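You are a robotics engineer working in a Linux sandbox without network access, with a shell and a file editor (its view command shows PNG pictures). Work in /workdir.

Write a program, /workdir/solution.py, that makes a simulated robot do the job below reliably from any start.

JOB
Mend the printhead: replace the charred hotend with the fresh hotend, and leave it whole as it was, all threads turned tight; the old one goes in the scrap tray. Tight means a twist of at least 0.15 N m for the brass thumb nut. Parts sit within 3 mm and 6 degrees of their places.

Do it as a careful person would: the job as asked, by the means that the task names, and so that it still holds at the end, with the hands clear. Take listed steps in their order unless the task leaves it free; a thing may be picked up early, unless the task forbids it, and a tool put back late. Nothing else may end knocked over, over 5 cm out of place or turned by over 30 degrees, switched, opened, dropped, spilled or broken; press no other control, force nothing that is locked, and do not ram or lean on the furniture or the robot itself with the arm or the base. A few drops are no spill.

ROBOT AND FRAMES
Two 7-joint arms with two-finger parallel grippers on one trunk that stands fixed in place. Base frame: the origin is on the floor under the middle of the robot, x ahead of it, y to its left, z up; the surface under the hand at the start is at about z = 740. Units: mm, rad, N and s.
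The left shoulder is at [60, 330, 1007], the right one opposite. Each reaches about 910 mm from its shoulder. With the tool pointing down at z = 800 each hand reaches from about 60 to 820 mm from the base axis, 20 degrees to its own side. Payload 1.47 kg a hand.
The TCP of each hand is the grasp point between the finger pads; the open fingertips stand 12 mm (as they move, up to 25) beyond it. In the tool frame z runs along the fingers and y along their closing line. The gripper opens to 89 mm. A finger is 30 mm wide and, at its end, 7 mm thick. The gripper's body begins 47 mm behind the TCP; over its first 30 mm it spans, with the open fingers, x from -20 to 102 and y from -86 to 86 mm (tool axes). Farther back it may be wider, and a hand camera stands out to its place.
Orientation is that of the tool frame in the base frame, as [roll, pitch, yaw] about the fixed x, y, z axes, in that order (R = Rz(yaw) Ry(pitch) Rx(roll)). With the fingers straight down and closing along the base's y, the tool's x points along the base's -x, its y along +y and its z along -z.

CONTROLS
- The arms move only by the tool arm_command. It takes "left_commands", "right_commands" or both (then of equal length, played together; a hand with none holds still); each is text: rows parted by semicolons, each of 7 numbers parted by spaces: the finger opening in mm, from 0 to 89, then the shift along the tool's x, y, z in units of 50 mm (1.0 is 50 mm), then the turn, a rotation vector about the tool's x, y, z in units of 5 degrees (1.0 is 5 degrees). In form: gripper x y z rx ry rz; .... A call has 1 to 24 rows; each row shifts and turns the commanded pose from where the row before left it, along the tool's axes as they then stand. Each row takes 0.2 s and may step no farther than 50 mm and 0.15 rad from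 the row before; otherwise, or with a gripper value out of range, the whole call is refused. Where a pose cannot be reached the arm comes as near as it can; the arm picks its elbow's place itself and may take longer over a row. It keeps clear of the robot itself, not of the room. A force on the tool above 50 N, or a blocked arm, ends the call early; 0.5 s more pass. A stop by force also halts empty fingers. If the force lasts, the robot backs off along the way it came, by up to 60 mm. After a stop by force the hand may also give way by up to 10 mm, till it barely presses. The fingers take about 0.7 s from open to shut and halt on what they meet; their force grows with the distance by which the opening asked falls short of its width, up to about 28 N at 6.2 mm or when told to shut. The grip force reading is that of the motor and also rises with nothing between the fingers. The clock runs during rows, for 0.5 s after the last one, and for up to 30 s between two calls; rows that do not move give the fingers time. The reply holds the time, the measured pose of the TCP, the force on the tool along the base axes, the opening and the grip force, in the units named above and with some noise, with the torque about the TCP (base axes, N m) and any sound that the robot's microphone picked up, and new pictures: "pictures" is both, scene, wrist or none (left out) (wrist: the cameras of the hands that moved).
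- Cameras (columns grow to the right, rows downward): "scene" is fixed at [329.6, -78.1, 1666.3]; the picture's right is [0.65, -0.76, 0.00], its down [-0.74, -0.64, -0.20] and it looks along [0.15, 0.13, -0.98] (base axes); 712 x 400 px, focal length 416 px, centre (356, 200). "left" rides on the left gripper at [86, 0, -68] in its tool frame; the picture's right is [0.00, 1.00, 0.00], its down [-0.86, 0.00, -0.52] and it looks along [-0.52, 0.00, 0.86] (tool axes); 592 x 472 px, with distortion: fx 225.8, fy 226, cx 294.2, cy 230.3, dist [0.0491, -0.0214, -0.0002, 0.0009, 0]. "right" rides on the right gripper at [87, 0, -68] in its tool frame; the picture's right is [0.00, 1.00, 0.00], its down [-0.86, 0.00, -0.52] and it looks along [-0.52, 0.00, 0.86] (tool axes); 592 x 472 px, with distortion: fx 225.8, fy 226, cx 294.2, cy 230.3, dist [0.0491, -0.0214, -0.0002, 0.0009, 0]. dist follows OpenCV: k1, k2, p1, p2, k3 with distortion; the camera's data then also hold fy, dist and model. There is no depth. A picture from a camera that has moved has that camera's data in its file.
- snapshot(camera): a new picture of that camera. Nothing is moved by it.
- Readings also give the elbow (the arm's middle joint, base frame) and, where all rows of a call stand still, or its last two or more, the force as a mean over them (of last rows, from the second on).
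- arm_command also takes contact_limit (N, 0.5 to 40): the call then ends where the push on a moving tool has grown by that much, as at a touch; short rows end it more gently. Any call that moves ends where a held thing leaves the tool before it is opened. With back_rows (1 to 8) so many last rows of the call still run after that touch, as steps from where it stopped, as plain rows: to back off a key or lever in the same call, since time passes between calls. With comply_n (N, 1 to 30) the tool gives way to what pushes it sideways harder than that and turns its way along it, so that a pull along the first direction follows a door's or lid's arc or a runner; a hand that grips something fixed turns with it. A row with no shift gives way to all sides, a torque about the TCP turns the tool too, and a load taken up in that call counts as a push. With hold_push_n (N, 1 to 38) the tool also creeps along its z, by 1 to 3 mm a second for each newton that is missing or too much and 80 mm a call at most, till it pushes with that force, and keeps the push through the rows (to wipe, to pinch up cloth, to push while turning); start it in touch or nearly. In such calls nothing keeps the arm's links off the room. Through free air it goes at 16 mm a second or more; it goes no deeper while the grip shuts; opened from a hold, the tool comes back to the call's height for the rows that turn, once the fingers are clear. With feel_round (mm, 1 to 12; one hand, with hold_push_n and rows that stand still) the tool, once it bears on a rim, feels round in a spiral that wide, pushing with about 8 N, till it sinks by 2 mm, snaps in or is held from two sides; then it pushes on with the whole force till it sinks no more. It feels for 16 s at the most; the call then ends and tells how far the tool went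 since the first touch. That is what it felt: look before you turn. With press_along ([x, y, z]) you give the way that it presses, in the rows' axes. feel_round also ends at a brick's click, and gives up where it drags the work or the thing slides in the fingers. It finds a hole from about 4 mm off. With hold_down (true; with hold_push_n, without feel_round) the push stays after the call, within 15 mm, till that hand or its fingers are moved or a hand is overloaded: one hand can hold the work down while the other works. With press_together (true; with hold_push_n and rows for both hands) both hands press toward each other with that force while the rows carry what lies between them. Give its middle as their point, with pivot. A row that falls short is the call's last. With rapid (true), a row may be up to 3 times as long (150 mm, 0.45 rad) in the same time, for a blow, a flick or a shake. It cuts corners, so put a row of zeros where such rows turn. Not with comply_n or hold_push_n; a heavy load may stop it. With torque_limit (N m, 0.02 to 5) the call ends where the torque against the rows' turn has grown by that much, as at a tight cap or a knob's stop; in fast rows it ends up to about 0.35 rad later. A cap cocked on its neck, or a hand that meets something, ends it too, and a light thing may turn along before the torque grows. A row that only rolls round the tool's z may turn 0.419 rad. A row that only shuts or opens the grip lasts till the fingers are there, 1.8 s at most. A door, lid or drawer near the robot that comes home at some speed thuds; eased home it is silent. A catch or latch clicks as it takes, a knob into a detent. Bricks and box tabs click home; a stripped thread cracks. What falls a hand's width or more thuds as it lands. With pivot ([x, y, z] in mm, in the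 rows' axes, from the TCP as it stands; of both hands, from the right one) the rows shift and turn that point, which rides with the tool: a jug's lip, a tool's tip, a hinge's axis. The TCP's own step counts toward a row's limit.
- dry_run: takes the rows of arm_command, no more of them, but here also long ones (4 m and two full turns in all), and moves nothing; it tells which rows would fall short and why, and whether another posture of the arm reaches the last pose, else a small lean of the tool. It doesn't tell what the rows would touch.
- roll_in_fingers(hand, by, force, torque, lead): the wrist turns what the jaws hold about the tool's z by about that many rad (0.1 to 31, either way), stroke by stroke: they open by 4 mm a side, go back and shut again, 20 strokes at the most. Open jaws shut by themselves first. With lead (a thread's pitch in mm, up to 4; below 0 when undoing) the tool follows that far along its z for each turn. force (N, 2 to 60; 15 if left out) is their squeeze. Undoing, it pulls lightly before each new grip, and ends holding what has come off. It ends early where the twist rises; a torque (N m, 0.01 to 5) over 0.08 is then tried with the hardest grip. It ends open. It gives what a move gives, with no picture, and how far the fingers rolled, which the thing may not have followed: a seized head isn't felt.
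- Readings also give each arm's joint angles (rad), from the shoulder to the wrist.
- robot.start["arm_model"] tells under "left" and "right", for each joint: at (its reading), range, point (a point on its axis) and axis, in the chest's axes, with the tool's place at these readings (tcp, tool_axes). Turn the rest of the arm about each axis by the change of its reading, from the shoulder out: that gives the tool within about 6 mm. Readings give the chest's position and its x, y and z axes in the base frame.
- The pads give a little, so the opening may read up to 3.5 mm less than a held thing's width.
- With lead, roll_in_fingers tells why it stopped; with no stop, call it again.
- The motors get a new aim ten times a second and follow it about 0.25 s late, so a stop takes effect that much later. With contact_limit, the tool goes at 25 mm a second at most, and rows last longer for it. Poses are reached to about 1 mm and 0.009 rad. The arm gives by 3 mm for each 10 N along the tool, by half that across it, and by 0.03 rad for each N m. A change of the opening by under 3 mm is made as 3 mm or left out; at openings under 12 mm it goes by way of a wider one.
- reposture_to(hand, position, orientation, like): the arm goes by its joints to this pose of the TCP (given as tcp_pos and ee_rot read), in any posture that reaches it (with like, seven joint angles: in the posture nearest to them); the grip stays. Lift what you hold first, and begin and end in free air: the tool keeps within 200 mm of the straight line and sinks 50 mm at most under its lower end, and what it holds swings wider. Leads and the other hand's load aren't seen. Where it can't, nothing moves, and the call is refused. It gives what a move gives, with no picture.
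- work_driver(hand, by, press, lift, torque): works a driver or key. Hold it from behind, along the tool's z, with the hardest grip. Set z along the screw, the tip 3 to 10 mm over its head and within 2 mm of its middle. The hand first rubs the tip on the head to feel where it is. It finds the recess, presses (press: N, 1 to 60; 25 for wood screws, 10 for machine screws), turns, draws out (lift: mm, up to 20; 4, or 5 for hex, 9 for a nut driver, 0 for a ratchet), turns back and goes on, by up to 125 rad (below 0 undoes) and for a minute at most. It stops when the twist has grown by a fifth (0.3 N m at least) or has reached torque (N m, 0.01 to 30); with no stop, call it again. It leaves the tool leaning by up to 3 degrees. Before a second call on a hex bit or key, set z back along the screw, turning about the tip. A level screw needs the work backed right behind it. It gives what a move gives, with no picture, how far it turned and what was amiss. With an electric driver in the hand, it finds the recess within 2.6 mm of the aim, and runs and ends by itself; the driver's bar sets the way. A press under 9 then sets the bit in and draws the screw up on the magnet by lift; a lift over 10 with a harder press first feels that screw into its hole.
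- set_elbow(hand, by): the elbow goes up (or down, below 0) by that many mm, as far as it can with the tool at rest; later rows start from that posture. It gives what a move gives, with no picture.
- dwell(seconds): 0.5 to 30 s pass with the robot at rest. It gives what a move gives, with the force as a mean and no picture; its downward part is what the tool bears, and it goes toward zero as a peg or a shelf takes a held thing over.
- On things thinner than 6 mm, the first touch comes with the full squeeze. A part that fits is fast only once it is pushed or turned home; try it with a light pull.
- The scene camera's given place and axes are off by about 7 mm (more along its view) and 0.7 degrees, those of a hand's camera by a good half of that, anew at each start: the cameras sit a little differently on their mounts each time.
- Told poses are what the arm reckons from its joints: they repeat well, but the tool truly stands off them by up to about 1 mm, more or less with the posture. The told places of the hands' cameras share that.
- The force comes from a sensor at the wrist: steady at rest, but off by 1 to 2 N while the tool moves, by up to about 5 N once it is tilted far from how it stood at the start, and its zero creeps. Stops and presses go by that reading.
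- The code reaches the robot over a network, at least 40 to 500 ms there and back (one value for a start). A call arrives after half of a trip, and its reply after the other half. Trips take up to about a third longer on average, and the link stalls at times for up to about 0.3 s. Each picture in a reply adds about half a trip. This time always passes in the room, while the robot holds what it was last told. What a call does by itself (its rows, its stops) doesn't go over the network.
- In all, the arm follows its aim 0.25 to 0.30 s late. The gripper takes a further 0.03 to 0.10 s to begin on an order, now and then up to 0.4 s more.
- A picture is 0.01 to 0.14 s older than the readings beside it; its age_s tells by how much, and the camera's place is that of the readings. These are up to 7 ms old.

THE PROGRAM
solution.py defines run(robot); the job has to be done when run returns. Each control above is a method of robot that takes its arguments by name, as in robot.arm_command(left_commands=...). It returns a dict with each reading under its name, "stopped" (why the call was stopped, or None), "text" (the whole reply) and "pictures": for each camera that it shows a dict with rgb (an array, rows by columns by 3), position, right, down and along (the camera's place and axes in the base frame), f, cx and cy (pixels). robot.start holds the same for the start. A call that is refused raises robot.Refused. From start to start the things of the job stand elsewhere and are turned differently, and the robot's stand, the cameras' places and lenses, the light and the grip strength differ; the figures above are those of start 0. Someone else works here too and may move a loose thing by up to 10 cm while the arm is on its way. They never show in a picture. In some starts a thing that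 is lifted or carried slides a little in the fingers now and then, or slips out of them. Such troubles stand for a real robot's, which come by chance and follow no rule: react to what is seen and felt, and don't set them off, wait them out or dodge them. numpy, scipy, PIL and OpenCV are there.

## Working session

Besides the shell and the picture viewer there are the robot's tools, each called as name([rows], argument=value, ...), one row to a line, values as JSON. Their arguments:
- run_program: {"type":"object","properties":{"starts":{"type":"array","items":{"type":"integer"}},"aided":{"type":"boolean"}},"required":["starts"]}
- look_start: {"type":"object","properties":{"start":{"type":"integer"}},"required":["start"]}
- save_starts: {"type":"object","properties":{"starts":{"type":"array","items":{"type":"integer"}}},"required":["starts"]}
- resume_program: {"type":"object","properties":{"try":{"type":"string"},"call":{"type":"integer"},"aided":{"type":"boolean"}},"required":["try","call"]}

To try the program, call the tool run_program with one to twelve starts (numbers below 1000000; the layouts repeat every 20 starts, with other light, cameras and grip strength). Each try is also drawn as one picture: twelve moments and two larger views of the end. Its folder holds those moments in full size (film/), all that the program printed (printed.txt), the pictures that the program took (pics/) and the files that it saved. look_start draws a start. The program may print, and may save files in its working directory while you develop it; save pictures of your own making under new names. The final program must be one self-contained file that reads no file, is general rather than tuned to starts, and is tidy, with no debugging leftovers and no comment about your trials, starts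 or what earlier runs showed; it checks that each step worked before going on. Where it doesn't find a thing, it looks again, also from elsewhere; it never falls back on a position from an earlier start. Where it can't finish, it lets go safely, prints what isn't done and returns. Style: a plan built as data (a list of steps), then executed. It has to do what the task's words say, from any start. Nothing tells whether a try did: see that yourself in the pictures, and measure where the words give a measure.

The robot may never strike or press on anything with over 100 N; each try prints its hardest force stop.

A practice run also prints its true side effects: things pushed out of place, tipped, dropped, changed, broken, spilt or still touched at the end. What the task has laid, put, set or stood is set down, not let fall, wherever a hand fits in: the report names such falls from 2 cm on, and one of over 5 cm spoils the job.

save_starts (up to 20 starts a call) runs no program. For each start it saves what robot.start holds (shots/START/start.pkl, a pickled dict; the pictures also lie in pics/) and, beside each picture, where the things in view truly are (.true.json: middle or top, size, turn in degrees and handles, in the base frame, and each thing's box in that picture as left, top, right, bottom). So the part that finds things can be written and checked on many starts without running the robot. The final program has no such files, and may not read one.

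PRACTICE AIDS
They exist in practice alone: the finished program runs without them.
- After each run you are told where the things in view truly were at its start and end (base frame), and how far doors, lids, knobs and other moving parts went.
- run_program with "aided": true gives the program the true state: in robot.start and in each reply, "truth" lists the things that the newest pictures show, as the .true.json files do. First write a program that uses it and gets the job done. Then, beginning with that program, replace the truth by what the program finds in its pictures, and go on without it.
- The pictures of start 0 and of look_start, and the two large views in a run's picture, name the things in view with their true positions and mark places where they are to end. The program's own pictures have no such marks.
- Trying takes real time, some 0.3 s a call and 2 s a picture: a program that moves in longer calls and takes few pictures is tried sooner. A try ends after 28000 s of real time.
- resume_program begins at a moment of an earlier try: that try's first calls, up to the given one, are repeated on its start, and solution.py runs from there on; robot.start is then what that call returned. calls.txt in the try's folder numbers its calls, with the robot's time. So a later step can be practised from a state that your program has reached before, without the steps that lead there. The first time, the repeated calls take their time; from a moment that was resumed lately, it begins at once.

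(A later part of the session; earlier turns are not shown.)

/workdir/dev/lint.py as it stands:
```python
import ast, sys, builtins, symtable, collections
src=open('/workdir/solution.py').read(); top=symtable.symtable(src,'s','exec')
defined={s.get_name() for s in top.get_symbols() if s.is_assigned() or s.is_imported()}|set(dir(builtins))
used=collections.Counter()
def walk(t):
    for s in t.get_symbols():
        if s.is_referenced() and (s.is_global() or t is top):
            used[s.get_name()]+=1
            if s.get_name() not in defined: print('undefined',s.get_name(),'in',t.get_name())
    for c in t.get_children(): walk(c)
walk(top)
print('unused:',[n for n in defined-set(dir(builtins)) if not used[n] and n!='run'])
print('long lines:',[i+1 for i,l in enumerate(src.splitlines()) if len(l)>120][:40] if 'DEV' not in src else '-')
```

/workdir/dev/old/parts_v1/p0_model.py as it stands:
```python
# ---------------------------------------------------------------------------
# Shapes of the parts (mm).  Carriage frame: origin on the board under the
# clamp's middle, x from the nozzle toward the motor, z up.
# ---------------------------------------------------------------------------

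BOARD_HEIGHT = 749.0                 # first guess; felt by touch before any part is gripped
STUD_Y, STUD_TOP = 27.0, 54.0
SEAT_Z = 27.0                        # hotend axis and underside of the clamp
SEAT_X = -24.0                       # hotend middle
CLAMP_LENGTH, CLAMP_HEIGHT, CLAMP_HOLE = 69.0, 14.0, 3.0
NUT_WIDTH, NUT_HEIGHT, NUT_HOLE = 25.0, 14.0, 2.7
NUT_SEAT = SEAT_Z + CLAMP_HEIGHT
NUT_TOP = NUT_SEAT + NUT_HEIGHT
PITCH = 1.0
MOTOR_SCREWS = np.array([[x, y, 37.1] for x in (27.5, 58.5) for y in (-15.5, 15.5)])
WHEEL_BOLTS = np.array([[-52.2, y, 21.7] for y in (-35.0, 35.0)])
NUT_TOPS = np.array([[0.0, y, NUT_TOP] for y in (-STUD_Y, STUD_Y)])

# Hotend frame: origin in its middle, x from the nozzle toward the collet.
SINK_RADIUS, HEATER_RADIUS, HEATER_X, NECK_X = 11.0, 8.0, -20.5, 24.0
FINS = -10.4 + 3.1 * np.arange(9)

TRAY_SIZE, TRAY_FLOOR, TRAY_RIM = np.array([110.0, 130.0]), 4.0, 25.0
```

```bash
cd /workdir/dev; ls parts; python3 build.py final; python3 lint.py; wc /workdir/solution.py
```

```text
p0_model.py
p1_view.py
p2_find.py
p2b_find.py
p2c_fit.py
p3_hand.py
p4_parts.py
p5_handling.py
p6_steps.py
p7_plan.py
1528 lines
unused: []
long lines: [122, 124, 125, 134, 135, 456, 515, 713, 735, 827, 828, 829, 854, 871, 881, 1007, 1036, 1109, 1232]
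 1528  8981 74041 /workdir/solution.py
```

```bash
cd /workdir/dev; cat build.py; cat parts/p0_model.py parts/p1_view.py
```

```text
"""build.py [final] | [resume RUNDIR INDEX [STOP]] | [extra=FILE]"""
import sys, glob, re
HEAD = '''"""Mend the printhead: swap the charred hotend for the fresh one and close the printhead again."""

from collections import namedtuple
from contextlib import suppress

import cv2
import numpy as np
from scipy import ndimage
from scipy.optimize import least_squares
from scipy.spatial.transform import Rotation as Rot
'''
args = [a for a in sys.argv[1:] if not a.startswith('extra=')]
src = '\n\n'.join([HEAD] + [open(f).read() for f in sorted(glob.glob('/workdir/dev/parts/p*.py'))])
if args[:1] == ['final']:
    src = ''.join(l for l in src.splitlines(True) if '#DEV' not in l)
else:
    src += '\n\n' + open('/workdir/dev/hooks.py').read()
    if args[:1] == ['resume']:
        st = [s for s in map(eval, open(f'/workdir/runs/{args[1]}/states.txt')) if s['index'] == int(args[2])][0]
        import pickle
        for f in sorted(glob.glob(f'/workdir/runs/{args[1]}/v*.pkl'))[:30]:
            d = pickle.load(open(f, 'rb')); st['hands'][d['side']]['camera'] = ('A', ((d['pic']['position'] - d['tcp']) @ d['axes']).tolist())
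        if len(args) > 3: st['stop'] = int(args[3])
        src += f'\nRESUME = {st!r}\n'; print('resume at call', st['calls'])
    for a in sys.argv[1:]:
        if a.startswith('extra='): src += '\n' + open(a[6:]).read()
open('/workdir/solution.py', 'w').write(src); compile(src, 'solution.py', 'exec'); print(len(src.splitlines()), 'lines')
# ---------------------------------------------------------------------------
# Shapes (mm).  Carriage frame: origin on the board under the clamp's middle,
# x from the nozzle toward the motor, z up.  Part frames: origin in the part's
# middle, x along its main axis (of a hotend: from the nozzle to the collet).
# ---------------------------------------------------------------------------

BOARD_HEIGHT = 749.0                 # first guess; felt by touch before any part is gripped
BOARD_HALF, BOARD_THICKNESS = np.array([140.0, 390.0]), 9.0
FRAME_HALF = np.array([74.0, 56.0])
STUD_Y, STUD_TOP = 27.0, 54.0
SEAT_X, SEAT_Z = -24.0, 27.0         # middle of the seated hotend; the clamp's underside is at the same height
CLAMP_LENGTH, CLAMP_WIDTH, CLAMP_HEIGHT, CLAMP_HOLE = 69.0, 15.0, 14.0, 3.0
NUT_WIDTH, NUT_HEIGHT, NUT_HOLE = 25.0, 14.0, 2.7
BOSS_RADIUS, BOSS_HEIGHT = 6.5, 4.0  # under the nut's knurled disc
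NUT_SEAT = SEAT_Z + CLAMP_HEIGHT
NUT_TOP = NUT_SEAT + NUT_HEIGHT
PITCH, THREAD_LENGTH = 1.0, 6.0
HOTEND_LENGTH, SINK_RADIUS, HEATER_RADIUS = 70.0, 11.0, 8.0
FINS = -10.4 + 3.1 * np.arange(9)
TRAY_SIZE, TRAY_FLOOR, TRAY_RIM = np.array([130.0, 110.0]), 4.0, 25.0

MOTOR_SCREWS = np.array([[x, y, 37.1] for x in (27.5, 58.5) for y in (-15.5, 15.5)])
WHEEL_BOLTS = np.array([[-52.2, y, 21.7] for y in (-35.0, 35.0)])
NUT_TOPS = np.array([[0.0, y, NUT_TOP] for y in (-STUD_Y, STUD_Y)])

FIXTURES = [                         # middle x, middle y, half length, half width, top
    (0.0, 0.0, *BOARD_HALF, 0.0),
    (0.0, 0.0, *FRAME_HALF, 11.0),
    (42.5, 0.0, 21.5, 21.5, 38.0),   # motor
    (14.0, 0.0, 7.0, 3.0, 30.0),     # feed tube
    (0.0, 0.0, 7.5, 34.5, 21.0),     # hotend block, in its notch
    (-28.0, 0.0, 3.0, 16.0, 16.0),   # hotend rest, in its notch
    *[(x, sign * y, *rest) for sign in (-1, 1) for x, y, *rest in (
        (0.0, 23.0, 7.5, 11.5, SEAT_Z), (-28.0, 13.5, 3.0, 2.5, 25.0), (0.0, STUD_Y, 2.5, 2.5, STUD_TOP),
        (-52.2, 35.0, 9.0, 9.0, 17.0), (-52.2, 35.0, 4.5, 4.5, 22.0))],
]


Edge = namedtuple("Edge", "inside outside channel weight normal", defaults=[None])
LIGHT, BLUE, RED = np.ones(3) / 3, np.array([-1.0, 0.0, 1.0]), np.array([1.0, 0.0, 0.0])


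class Shape:
    """A solid's surface as points with outward area vectors, and the edges that pictures show of it.

    An edge is eight pairs of points that straddle it, and the colour channel that falls across it (None: any
    change).  The edges of a `turned` shape are given for a camera on its +z side.
    """

    def __init__(self, inside, half, edges=(), turned=False):
        self.edges, self.turned = edges, turned
        grid = np.stack(np.meshgrid(*[np.arange(-h - 1.75, h + 2.0, 0.5) for h in half], indexing="ij"), -1)
        solid = ndimage.gaussian_filter(inside(*np.moveaxis(grid, -1, 0)).astype(float), 0.7)
        areas = -0.25 * np.stack(np.gradient(solid), -1).reshape(-1, 3)
        sizes = np.linalg.norm(areas, axis=1)
        grid, areas, sizes = grid.reshape(-1, 3)[sizes > 1e-3], areas[sizes > 1e-3], sizes[sizes > 1e-3]
        facing = np.argmax(np.c_[areas, -areas], axis=1)
        cells = np.unique(np.c_[np.round(grid / 3.5), facing], axis=0, return_inverse=True)[1].ravel()
        total = np.bincount(cells, sizes)
        self.points = np.stack([np.bincount(cells, sizes * column) / total for column in grid.T], -1)[total > 1.0]
        self.areas = np.stack([np.bincount(cells, column) for column in areas.T], -1)[total > 1.0]


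def arc(x, radius, first=-55.0, last=55.0):
    """Points round the x axis, by their angle from +z."""
    angles = np.radians(np.linspace(first, last, 8))
    return np.stack([np.full(8, x), radius * np.sin(angles), radius * np.cos(angles)], -1)


def line(first, last, y, z=0.0):
    """Points along x."""
    return np.stack([np.linspace(first, last, 8), np.full(8, y), np.full(8, z)], -1)


def nut_shape():
    top, shoulder = NUT_HEIGHT / 2, BOSS_HEIGHT - NUT_HEIGHT / 2

    def inside(x, y, z):
        return (np.abs(x) < top) & (np.hypot(y, z) < np.where(x > shoulder, NUT_WIDTH / 2, BOSS_RADIUS))

    up, down = np.array([1.0, 0.0, 0.0]), np.array([-1.0, 0.0, 0.0])
    edges = []
    for sign, rim in ((-1, shoulder), (1, top)):
        edges += [Edge(line(shoulder + 1, top - 1, sign * 11.4), line(shoulder + 1, top - 1, sign * 13.4), -BLUE, 0.7),
                  Edge(line(0.5 - top, shoulder - 1, sign * 5.6), line(0.5 - top, shoulder - 1, sign * 7.4), None, 0.7),
                  Edge(arc(rim - 1, 12.2, -70.0, 70.0), arc(rim + 1, 12.2, -70.0, 70.0), None, 1.2)]
    for half in ((-78.75, 78.75), (101.25, 258.75)):
        edges += [Edge(arc(top, 4.0, *half), arc(top, 1.9, *half), RED, 1.0, up),
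                  Edge(arc(top, 10.8, *half), arc(top, 13.3, *half), None, 1.5, up),
                  Edge(arc(top, 4.0, *half), arc(top, 9.5, *half), None, -1.5, up),
                  Edge(arc(-top, 4.6, *half), arc(-top, 1.9, *half), RED, 0.7, down),
                  Edge(arc(shoulder, 11.2, *half), arc(shoulder, 13.5, *half), None, 1.1, down),
                  Edge(arc(shoulder, 10.0, *half), arc(shoulder, 11.2, *half), None, -1.5, down)]
    edges += [Edge(arc(top, 5.5), arc(top, 7.5), None, -1.5, up),
              Edge(arc(-top, 5.3), arc(shoulder - 1.5, BOSS_RADIUS), None, 2.0, down)]
    return Shape(inside, (7, 13, 13), edges, turned=True)


def clamp_shape():
    def inside(x, y, z):
        eyes = np.hypot(np.abs(x) - STUD_Y, y) < CLAMP_WIDTH / 2
        bar = (np.abs(x) < 21.0) & (np.abs(y) < 6.5) & ((np.abs(x) > 12.0) | (z > -0.5))
        return (eyes | bar) & (np.abs(z) < CLAMP_HEIGHT / 2)

    edges = []
    for sign in (-1, 1):
        z, normal = sign * CLAMP_HEIGHT / 2, np.array([0.0, 0.0, sign])
        for end in (-1, 1):
            hole, lip = (arc(z, radius, 0.0, 315.0)[:, ::-1] + [end * STUD_Y, 0, 0] for radius in (2.1, 4.0))
            rim, beyond = (arc(z, radius, -100.0, 100.0)[:, ::-1] * [end, 1, 1] + [end * STUD_Y, 0, 0] for radius in (6.7, 8.3))
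            edges += [Edge(lip, hole, RED, 2.0, normal), Edge(rim, beyond, None, 1.0, normal)]
        edges.append(Edge(line(-18, 18, sign * 5.7, 7.0), line(-18, 18, sign * 7.3, 7.0), None, 1.0, np.array([0.0, 0.0, 1.0])))
        edges.append(Edge(line(-10, 10, sign * 6.5, 0.5), line(-10, 10, sign * 6.5, -1.5), RED, 1.5, np.array([0.0, sign, 0.0])))
    return Shape(inside, (35, 8, 7), edges)


def hotend_shape(fresh):
    def inside(x, y, z):
        ends, radii = [-35, -28.5, -14, -11, 17, 27, 31, 35], [0, 3, HEATER_RADIUS, 2.5, SINK_RADIUS, 6, 8, 4.3, 0]
        return np.hypot(y, z) < np.take(radii, np.searchsorted(ends, x))

    edges = [Edge(arc(x, SINK_RADIUS), arc(x + shift, SINK_RADIUS), LIGHT, 0.5) for x in FINS[:-1] for shift in (-1.55, 1.55)]
    edges += [Edge(arc(28.6, 8.0, -40, 40), arc(31.6, 4.3, -40, 40), LIGHT, 2.0), Edge(arc(30.2, 8.0), arc(33.2, 4.3), LIGHT, 2.0)]
    outline = [(-26, -16, HEATER_RADIUS, BLUE if fresh else None, 2.0), (-10.4, 14.4, SINK_RADIUS, None, 2.5),
               (21.8, 26.2, 6.0, None, 1.0), (27.6, 30.4, 8.0, None, 1.0), (32, 34.5, 4.3, None, 0.7)]
    edges += [Edge(line(first, last, sign * (radius - 0.6)), line(first, last, sign * (radius + 0.6)), channel, weight)
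              for first, last, radius, channel, weight in outline for sign in (-1, 1)]
    if fresh:
        edges += [Edge(arc(-25.0, 8.0), arc(-29.0, 8.0), BLUE, 2.0),
                  Edge(arc(-15.2, 8.0, -30, 30), arc(-10.4, SINK_RADIUS, -30, 30), BLUE, 3.0)]
    return Shape(inside, (35, 11, 11), edges, turned=True)


BLOCK = np.mgrid[-7.5:8:3, -34.5:35:3, 12:28:3].reshape(3, -1).T   # the orange block that bears the studs
# ---------------------------------------------------------------------------
# Camera geometry
# ---------------------------------------------------------------------------

def turn_z(angle):
    return Rot.from_euler("z", angle).as_matrix()


def wrap(angle, period=2 * np.pi):
    return (angle + period / 2) % period - period / 2


def at_height(point, z):
    return np.array([point[0], point[1], z], float)


class Frame:
    """An origin with three axes, which are given as a matrix or as a turn about the vertical."""

    def __init__(self, origin, turn=0.0):
        self.origin = np.array(origin, float)
        self.axes = turn_z(turn) if np.isscalar(turn) else np.array(turn, float)
        self.yaw = float(np.arctan2(self.axes[1, 0], self.axes[0, 0]))

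    def place(self, local):
        return np.asarray(local, float) @ self.axes.T + self.origin

    def local(self, point):
        return (np.asarray(point, float) - self.origin) @ self.axes

    def outer(self, frame):
        """A frame that is given within this one, in the base frame."""
        return Frame(self.place(frame.origin), self.axes @ frame.axes)

    def inner(self, frame):
        """A frame that is given in the base frame, within this one."""
        return Frame(self.local(frame.origin), self.axes.T @ frame.axes)


class View:
    """One picture with its camera; `mount` corrects the camera's told place (shift, rotation vector)."""

    def __init__(self, picture, mount=None):
        self.picture = picture
        self.rgb = np.asarray(picture["rgb"], np.float32)[..., :3]
        self.focal = np.array([picture["f"], picture.get("fy", picture["f"])], float)
        self.centre = np.array([picture["cx"], picture["cy"]], float)
        self.dist = np.array(picture.get("dist", np.zeros(5)), float)
        self.set_mount(np.zeros(6) if mount is None else mount)

    def set_mount(self, mount):
        told = np.array([self.picture[k] for k in ("right", "down", "along")], float).T
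        self.position = np.array(self.picture["position"], float) + told @ mount[:3]
        self.axes = told @ Rot.from_rotvec(mount[3:]).as_matrix()

    def project(self, points):
        q = (np.asarray(points, float) - self.position) @ self.axes
        depth = np.maximum(q[..., 2], 1e-3)
        x, y = q[..., 0] / depth, q[..., 1] / depth
        k1, k2, p1, p2, k3 = self.dist
        r2 = np.minimum(x * x + y * y, 3.0)
        gain = 1 + k1 * r2 + k2 * r2 ** 2 + k3 * r2 ** 3
        u = x * gain + 2 * p1 * x * y + p2 * (r2 + 2 * x * x)
        v = y * gain + p1 * (r2 + 2 * y * y) + 2 * p2 * x * y
        return np.stack([u, v], -1) * self.focal + self.centre

    def shows(self, points, margin=3):
        uv = self.project(points)
        size = np.array(self.rgb.shape[1::-1])
        return np.all((uv > margin) & (uv < size - 1 - margin), axis=-1)

    def on_level(self, point, z):
        """Where the line of sight through `point` meets the height z."""
        ray = np.asarray(point, float) - self.position
        return self.position + ray * (z - self.position[2]) / ray[2]

    def sample(self, points, image=None):
        uv = self.project(points).astype(np.float32)
        grid = uv if uv.ndim == 3 else uv[None]
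        values = cv2.remap(self.rgb if image is None else image, grid[..., 0], grid[..., 1], cv2.INTER_CUBIC)
        return values if uv.ndim == 3 else values[0]


class Patch:
    """A level piece of a view as if seen from straight above; rows run along x, columns along y."""

    def __init__(self, view, middle, half, cell, yaw=0.0):
        self.frame, self.cell = Frame(middle, yaw), cell
        self.half = np.round(np.broadcast_to(half, 2) / cell).astype(int)
        x, y = np.meshgrid(*[np.arange(-n, n + 1) * cell for n in self.half], indexing="ij")
        self.points = self.frame.place(np.stack([x, y, 0 * x], -1))
        self.rgb = np.clip(view.sample(self.points), 0, 255)
        self.seen = view.shows(self.points)

    def point(self, row, column):
        x, y = (np.array([row, column]) - self.half) * self.cell
        return self.frame.place([x, y, 0.0])

    def index(self, points):
        return self.frame.local(points)[..., :2] / self.cell + self.half


def peak(score):
    """Sub-cell place and value of a map's highest point."""
    index = np.unravel_index(np.argmax(score), score.shape)
    place = np.array(index, float)
    for axis in (0, 1):
        if 0 < index[axis] < score.shape[axis] - 1:
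            step = np.eye(2, dtype=int)[axis]
            low, mid, high = (score[tuple(index + k * step)] for k in (-1, 0, 1))
            place[axis] += 0.5 * (low - high) / min(low - 2 * mid + high, -1e-9)
    return place, float(score[index])


def spot_scores(image, cell, radius, rim):
    """How well each cell looks like the middle of a dark disc on a brighter ground (-1 to 1)."""
    n = int(round((radius + rim) / cell))
    r = np.hypot(*np.mgrid[-n:n + 1, -n:n + 1]) * cell
    inside = (r <= radius + rim).astype(np.float32)
    model = np.clip((r - radius) / max(0.7, cell) + 0.5, 0, 1).astype(np.float32)
    model = (model - (model * inside).sum() / inside.sum()) * inside
    image = (image - image.mean()).astype(np.float32)
    total, squares = cv2.filter2D(image, -1, inside), cv2.filter2D(image * image, -1, inside)
    spread = np.maximum(squares - total * total / inside.sum(), 0) + 16.0 * inside.sum()
    return cv2.filter2D(image, -1, model) / np.sqrt(spread * (model * model).sum())


def find_spot(view, guess, radius, rim, search, channel):
    """The best dark disc within `search` of a guess, on its level: (place, score)."""
    patch = Patch(view, guess, search + radius + rim, 0.2)
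    score = spot_scores(channel(patch.rgb), patch.cell, radius, rim)
    whole = ndimage.minimum_filter(patch.seen, int(2 * radius / patch.cell))
    score[(np.linalg.norm(patch.points - guess, axis=-1) > search) | ~whole] = -1
    index, value = peak(score)
    return patch.point(*index), value


def grey(rgb):
    return rgb.mean(-1)


def warmth(rgb):
    return rgb[..., 0] - rgb[..., 2]


def hsv(rgb):
    h, s, v = cv2.split(cv2.cvtColor(np.ascontiguousarray(rgb / 255.0, np.float32), cv2.COLOR_RGB2HSV))
    return h, s, v


def redness(rgb):
    return rgb[..., 0]
```

```bash
cd /workdir/dev; cat parts/p2_find.py parts/p2b_find.py parts/p2c_fit.py
```

```text
# ---------------------------------------------------------------------------
# Finding things
# ---------------------------------------------------------------------------

BOARD_TINT = np.array([0.9, 1.0, 1.1])   # the board's colour in white light


def colour_mask(rgb, name, paleness=0.0):
    hue, sat, value = hsv(rgb)
    if name == "board":
        return (rgb[..., 2] > 1.02 * rgb[..., 0]) & (sat < 0.5) & (value > 0.16) & (value < 0.8)
    low, high, least_sat, least_value = {
        "brass": (32, 62, 0.5, 0.12), "orange": (8, 32, 0.55, 0.2), "blue": (200, 232, 0.52, 0.12),
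        "burnt": (6, 34, 0.22, 0.1), "red": (338, 369, 0.55, 0.15)}[name]
    return ((hue - low) % 360 < high - low) & (sat > least_sat * (1.0 - paleness)) & (value > least_value)


def blobs(patch, mask, least, most):
    """The connected parts of a mask with an area in range (mm^2): (middle, area, points), largest first."""
    count, labels, stats, middles = cv2.connectedComponentsWithStats((mask & patch.seen).astype(np.uint8))
    found = []
    for k in range(1, count):
        area = stats[k, cv2.CC_STAT_AREA] * patch.cell ** 2
        if least <= area <= most:
            found.append((patch.point(*middles[k][::-1]), area, patch.points[labels == k]))
    return sorted(found, key=lambda blob: -blob[1])


def board_share(view, middle, radius):
    """How much of a ring round `middle` shows the board."""
    points = ring(middle, radius, 72)
    return float(np.mean(colour_mask(view.sample(points)[None], "board")[0] & view.shows(points)))


def guess_carriages(view, board):
    """Rough places of the carriage: orange and brass things that have the board all round them."""
    patch = Patch(view, [560.0, 0.0, board + NUT_SEAT], (330, 520), 2.0)
    mask = colour_mask(patch.rgb, "orange") | colour_mask(patch.rgb, "brass")
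    mask = ndimage.binary_closing(ndimage.binary_opening(mask), iterations=2)
    rated = [(board_share(view, view.on_level(middle, board), 100.0), at_height(middle, board))
             for middle, _, _ in blobs(patch, mask, 350, 5000)]
    return [place for share, place in sorted(rated, key=lambda item: -item[0]) if share > 0.4]


def search_carriage(view, guess, reach=35.0):
    """The carriage's frame within `reach` of a guess, by its pattern of screws and bolts; or None."""
    n, best = int(reach / 0.5), (0.72, None)
    for rise in (0.0, -6.0, 6.0, -12.0, 12.0):
        layers = []
        for marks, radius, rim, sign in ((MOTOR_SCREWS, 2.2, 1.6, 1), (WHEEL_BOLTS, 4.0, 2.5, -1)):
            patch = Patch(view, guess + [0, 0, marks[0, 2] + rise], reach + 75, 0.5)
            score = spot_scores(sign * grey(patch.rgb), patch.cell, radius, rim) * patch.seen
            layers.append((marks, ndimage.uniform_filter(ndimage.maximum_filter(score, 5), 3)))
        for yaw in np.radians(np.arange(-180, 180, 3.0)):
            total = 0.0
            for marks, score in layers:
                for row, column in np.round((marks @ turn_z(yaw).T)[:, :2] / 0.5).astype(int) + patch.half:
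                    total = total + score[row - n:row + n + 1, column - n:column + n + 1] / 6
            index, value = peak(total)
            if value > best[0]:
                best = (value, Frame(view.on_level(guess + np.r_[(index - n) * 0.5, rise], guess[2]), yaw))
    return best[1]


def carriage_marks(view, frame, search, with_nuts):
    """Landmarks seen near where `frame` has them: (place on the carriage, pixel, weight)."""
    kinds = [(MOTOR_SCREWS, 2.2, 1.3, grey, 1.0), (WHEEL_BOLTS, 4.0, 2.0, lambda rgb: -grey(rgb), 0.35)]
    if with_nuts:
        kinds.append((NUT_TOPS, NUT_HOLE, 2.5, warmth, 0.7))
    marks = []
    for places, radius, rim, channel, weight in kinds:
        for local in places:
            point, score = find_spot(view, frame.place(local), radius, rim, search, channel)
            if score > 0.7:
                marks.append((local, view.project(point), weight))
    return marks


def fit_carriage(views, frame, mount, calibrate=False, with_nuts=False):
    """Refine the carriage's frame, and with `calibrate` the camera's mount too: (frame, mount) or None."""
    height = frame.origin[2]
    state = np.r_[frame.origin[:2], frame.yaw, mount, np.zeros(3 * len(views))]
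    spread = np.r_[[50.0, 50.0, 1.0], [4.0] * 3, [0.007] * 3, [0.3] * (3 * len(views))]
    free = slice(None) if calibrate else slice(3)
    prior = np.r_[state[:3], np.zeros(len(state) - 3)]

    def residuals(values):
        state[free] = values
        current = Frame([state[0], state[1], height], state[2])
        errors = [(0.2 * (state - prior) / spread)[free]]
        for view, marks, slack in zip(views, sightings, state[9:].reshape(-1, 3)):
            view.set_mount(state[3:9])
            errors += [(view.project(current.place(local) + slack) - pixel) * weight for local, pixel, weight in marks]
        return np.concatenate(errors)

    for search in (6.0 if calibrate else 4.0, 2.5, 1.5):
        sightings = []
        for view in views:
            view.set_mount(state[3:9])
            guide = search_carriage(view, frame.origin) if calibrate and not state[3:9].any() else None
            sightings.append(carriage_marks(view, guide or frame, search, with_nuts))
        if sum(len(marks) >= 4 for marks in sightings) < (3 if calibrate else 1):
            return None
        fit = least_squares(residuals, state[free].copy(), loss="soft_l1", f_scale=0.4, x_scale=spread[free])
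        errors = residuals(fit.x)[len(fit.x):]
        frame = Frame([state[0], state[1], height], state[2])
    return (frame, state[3:9].copy()) if np.percentile(np.abs(errors), 75) < 0.9 else None


def ring(middle, radius, count=36):
    angles = np.linspace(0, 2 * np.pi, count, endpoint=False)
    return middle + radius * np.stack([np.cos(angles), np.sin(angles), 0 * angles], -1)


def find_tray(view, carriage):
    """The scrap tray's frame on the board with x along its length, or None."""
    patch = Patch(view, carriage.place([0.0, 0.0, TRAY_RIM]), (260, 520), 2.0)
    mask = ndimage.binary_fill_holes(ndimage.binary_closing(colour_mask(patch.rgb, "red"), iterations=3))
    for _, _, points in blobs(patch, mask, 6000, 24000):
        middle, sides, angle = cv2.minAreaRect(points[:, :2].astype(np.float32))
        if np.all(np.abs(np.sort(sides) - np.sort(TRAY_SIZE) - 8.0) < 18.0):
            return Frame([*middle, carriage.origin[2]], np.radians(angle + (90.0 if sides[1] > sides[0] else 0.0)))
    return None


def bare_board(patch):
    """Which cells of a patch at the board's height show nothing but the smooth, even board."""
    board = colour_mask(patch.rgb, "board") & patch.seen
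    if board.sum() < 100:
        return board
    usual = np.median(patch.rgb[board], axis=0)
    light = grey(patch.rgb) / usual.mean()
    tint = np.linalg.norm(patch.rgb / np.maximum(light, 0.01)[..., None] - usual, axis=-1) / usual.mean()
    rough = ndimage.morphological_gradient(ndimage.gaussian_filter(light, 0.6), 3) > 0.2
    covered = ndimage.binary_closing(rough | (light < 0.45) | (light > 1.7) | (tint > 0.25), np.ones((5, 5)))
    labels, _ = ndimage.label(patch.seen & ~covered)
    return (labels > 0) & (np.bincount(labels.ravel())[labels] * patch.cell ** 2 > 2500)


def free_spot(view, wish, size, yaw, allowed):
    """The allowed place nearest to `wish` where a rectangle of that size and yaw lies on bare board, or None."""
    patch = Patch(view, wish, 110.0 + np.array(size) / 2, 1.5, yaw)
    fits = ndimage.minimum_filter(bare_board(patch), [int(side / patch.cell) | 1 for side in size], mode="constant")
    places = patch.points[fits]
    return next(filter(allowed, places[np.argsort(np.linalg.norm(places - wish, axis=-1))]), None)
def in_white_light(view, carriage):
    """The picture with its colour cast taken out, as the board shows that."""
    spots = carriage.place(np.mgrid[-120:121:6, -360:361:6, :1].reshape(3, -1).T)
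    colours = view.sample(spots)
    colours = colours[view.shows(spots) & colour_mask(colours[None], "board")[0] & (grey(colours) > 0.6 * np.median(grey(colours)))]
    tint = np.median(colours / grey(colours)[:, None], axis=0) if len(colours) > 50 else BOARD_TINT
    return view.rgb * (BOARD_TINT / tint).astype(np.float32)


def evidence(view, carriage, look, twins):
    """For each pixel: 1 where it has that look, -1 where it has not, 0 on glare and on `twins` that look alike."""
    rgb = in_white_light(view, carriage)
    if look == "fins":
        light, window = grey(rgb), np.ones((5, 5), np.uint8)
        bright, dark = (cv2.morphologyEx(light, kind, window) for kind in (cv2.MORPH_CLOSE, cv2.MORPH_OPEN))
        ripple = cv2.morphologyEx((bright - dark) / (bright + 40.0), cv2.MORPH_OPEN, window)
        image = np.clip(4.0 * ripple / np.clip(np.percentile(ripple, 99.8), 0.16, 0.33) - 1.6, -1, 1)
    else:
        mask = colour_mask(rgb, look)
        if look == "brass":          # a shiny face that mirrors the board is paler
            mask = ndimage.maximum_filter(mask, 15) & colour_mask(rgb, look, paleness=0.6)
        image = np.where(mask, 1.0, np.where(view.rgb.max(-1) > 190, 0.0, -1.0))
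    known = np.zeros(image.shape, np.uint8)
    for point in twins[view.shows(twins)] if len(twins) else []:
        size = 2.8 * view.focal[0] / ((point - view.position) @ view.axes[:, 2])
        cv2.circle(known, np.round(view.project(point)).astype(int).tolist(), int(size + 1), 1, -1)
    return cv2.GaussianBlur(np.where(known, np.minimum(image, 0.0), image).astype(np.float32), (0, 0), 0.8)


def densest_place(views, images, middle):
    """The middle of the largest lump round `middle` that has the look in most views, or None."""
    grid = middle + np.moveaxis(np.mgrid[-50:51:2, -50:51:2, -12:65:2], 0, -1)
    votes = sum(view.sample(grid.reshape(len(grid), -1, 3), image) for view, image in zip(views, images))
    labels, count = ndimage.label(votes.reshape(grid.shape[:3]) > max(0.7 * votes.max(), 0.25 * len(views)))
    return grid[labels == 1 + np.argmax(np.bincount(labels.ravel())[1:])].mean(0) if count else None


def agreement(views, images, points, areas, origins, turns):
    """For each pose of a surface: the mean evidence within its outlines, times their share of the usual size."""
    points, areas = points @ turns.transpose(0, 2, 1) + origins[:, None], areas @ turns.transpose(0, 2, 1)
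    total = 0.0
    for view, image in zip(views, images):
        sight = view.position - origins
        facing = np.maximum(areas @ (sight / np.linalg.norm(sight, axis=1, keepdims=True))[..., None], 0.0)[..., 0]
        total = total + (facing * view.sample(points, image)).sum(1)
    return 4.0 * total / len(views) / np.linalg.norm(areas[0], axis=1).sum()


def sharpness(views, shape, origins, turns):
    """For each pose of a shape: how well the pictures show its edges there."""
    pairs = np.array([edge[:2] for edge in shape.edges])
    total = 0.0
    for view in views:
        sight = np.einsum("nji,nj->ni", turns, view.position - origins)
        sight /= np.linalg.norm(sight, axis=1, keepdims=True)
        rolls = Rot.from_euler("x", -np.arctan2(sight[:, 1:2], sight[:, 2:3]) * shape.turned).as_matrix()
        colours = view.sample(pairs.reshape(-1, 3) @ (turns @ rolls).transpose(0, 2, 1) + origins[:, None])
        colours = colours.reshape(len(origins), *pairs.shape)
        steps = (colours[:, :, 0] - colours[:, :, 1]) / (colours.mean((2, 4))[..., None] + 30.0)
        for edge, step in zip(shape.edges, steps.transpose(1, 0, 2, 3)):
            contrast = np.abs(step).mean(-1) if edge.channel is None else step @ edge.channel
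            shown = 1.0 if edge.normal is None else np.clip(3.0 * (sight @ edge.normal), 0.0, 1.0)
            total = total + edge.weight * shown * np.tanh(2 * contrast).mean(-1)
    return total / len(views) / sum(max(edge.weight, 0.0) * (1.0 if edge.normal is None else 0.5) for edge in shape.edges)


def best_pose(rate, origins, turns, shape, first_step):
    """Improve the best of some poses by ever smaller random steps: (frame, rating)."""
    random = np.random.default_rng(0)
    arms = np.sqrt(np.sum(shape.points.var(0)) - shape.points.var(0))
    best = np.argsort(-rate(origins, turns))[:16]
    for size in np.geomspace(first_step, 0.12, 22):
        steps = size * random.normal(size=(len(best), 24, 6)) * (random.random((len(best), 24, 6)) < 0.5)
        steps[:, 0] = 0.0
        origins = (origins[best, None] + steps[..., :3] @ turns[best].transpose(0, 2, 1)).reshape(-1, 3)
        turns = np.repeat(turns[best], 24, 0) @ Rot.from_rotvec((steps[..., 3:] / arms).reshape(-1, 3)).as_matrix()
        ratings = rate(origins, turns)
        best = 24 * np.arange(len(best)) + ratings.reshape(-1, 24).argmax(1)
    winner = best[np.argmax(ratings[best])]
    return Frame(origins[winner], turns[winner]), float(ratings[winner])


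def fit_shape(views, carriage, shape, looks, twins, middle):
    """A shape's pose round `middle`, by the looks of its stretches and by its edges: (frame, rating)."""
    stretches = []
    for look, first, last in looks:
        chosen = (shape.points[:, 0] > first) & (shape.points[:, 0] < last)
        images = [evidence(view, carriage, look, twins[look]) for view in views]
        stretches.append((images, shape.points[chosen], shape.areas[chosen]))

    def by_looks(origins, turns):
        return np.mean([agreement(views, *stretch, origins, turns) for stretch in stretches], axis=0)

    def by_all(origins, turns):
        return by_looks(origins, turns) + 2.0 * sharpness(views, shape, origins, turns)

    seed, anchor = densest_place(views, stretches[0][0], middle), stretches[0][1].mean(0)
    if seed is None:
        return None, 0.0
    turns = Rot.random(1500, random_state=0).as_matrix()
    rough, _ = best_pose(by_looks, seed - turns @ anchor, turns, shape, 4.0)
    random = np.random.default_rng(0)
    near = rough.axes @ Rot.from_rotvec(random.normal(size=(1500, 3)) * [0, 0.15, 0.15]).as_matrix()
    turns = np.r_[turns, near @ Rot.from_euler("x", random.uniform(-np.pi, np.pi, (1500, 1))).as_matrix()]
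    pose, _ = best_pose(by_all, rough.place(anchor) - turns @ anchor + random.normal(size=(3000, 3)), turns, shape, 2.0)
    turns = pose.axes @ Rot.from_euler("zx", np.pi / 2 * np.mgrid[0:4:2, :4].reshape(2, -1).T).as_matrix()
    pose, rating = best_pose(by_all, np.tile(pose.origin, (16, 1)), np.tile(turns, (2, 1, 1)), shape, 2.0)
    note("fit", np.round([agreement(views, *stretch, pose.origin[None], pose.axes[None])[0] for stretch in stretches] + [sharpness(views, shape, pose.origin[None], pose.axes[None])[0], rating], 2))  #DEV
    missing = any(agreement(views, *stretch, pose.origin[None], pose.axes[None])[0] < -0.25 for stretch in stretches)
    return pose, 0.0 if missing else rating
```

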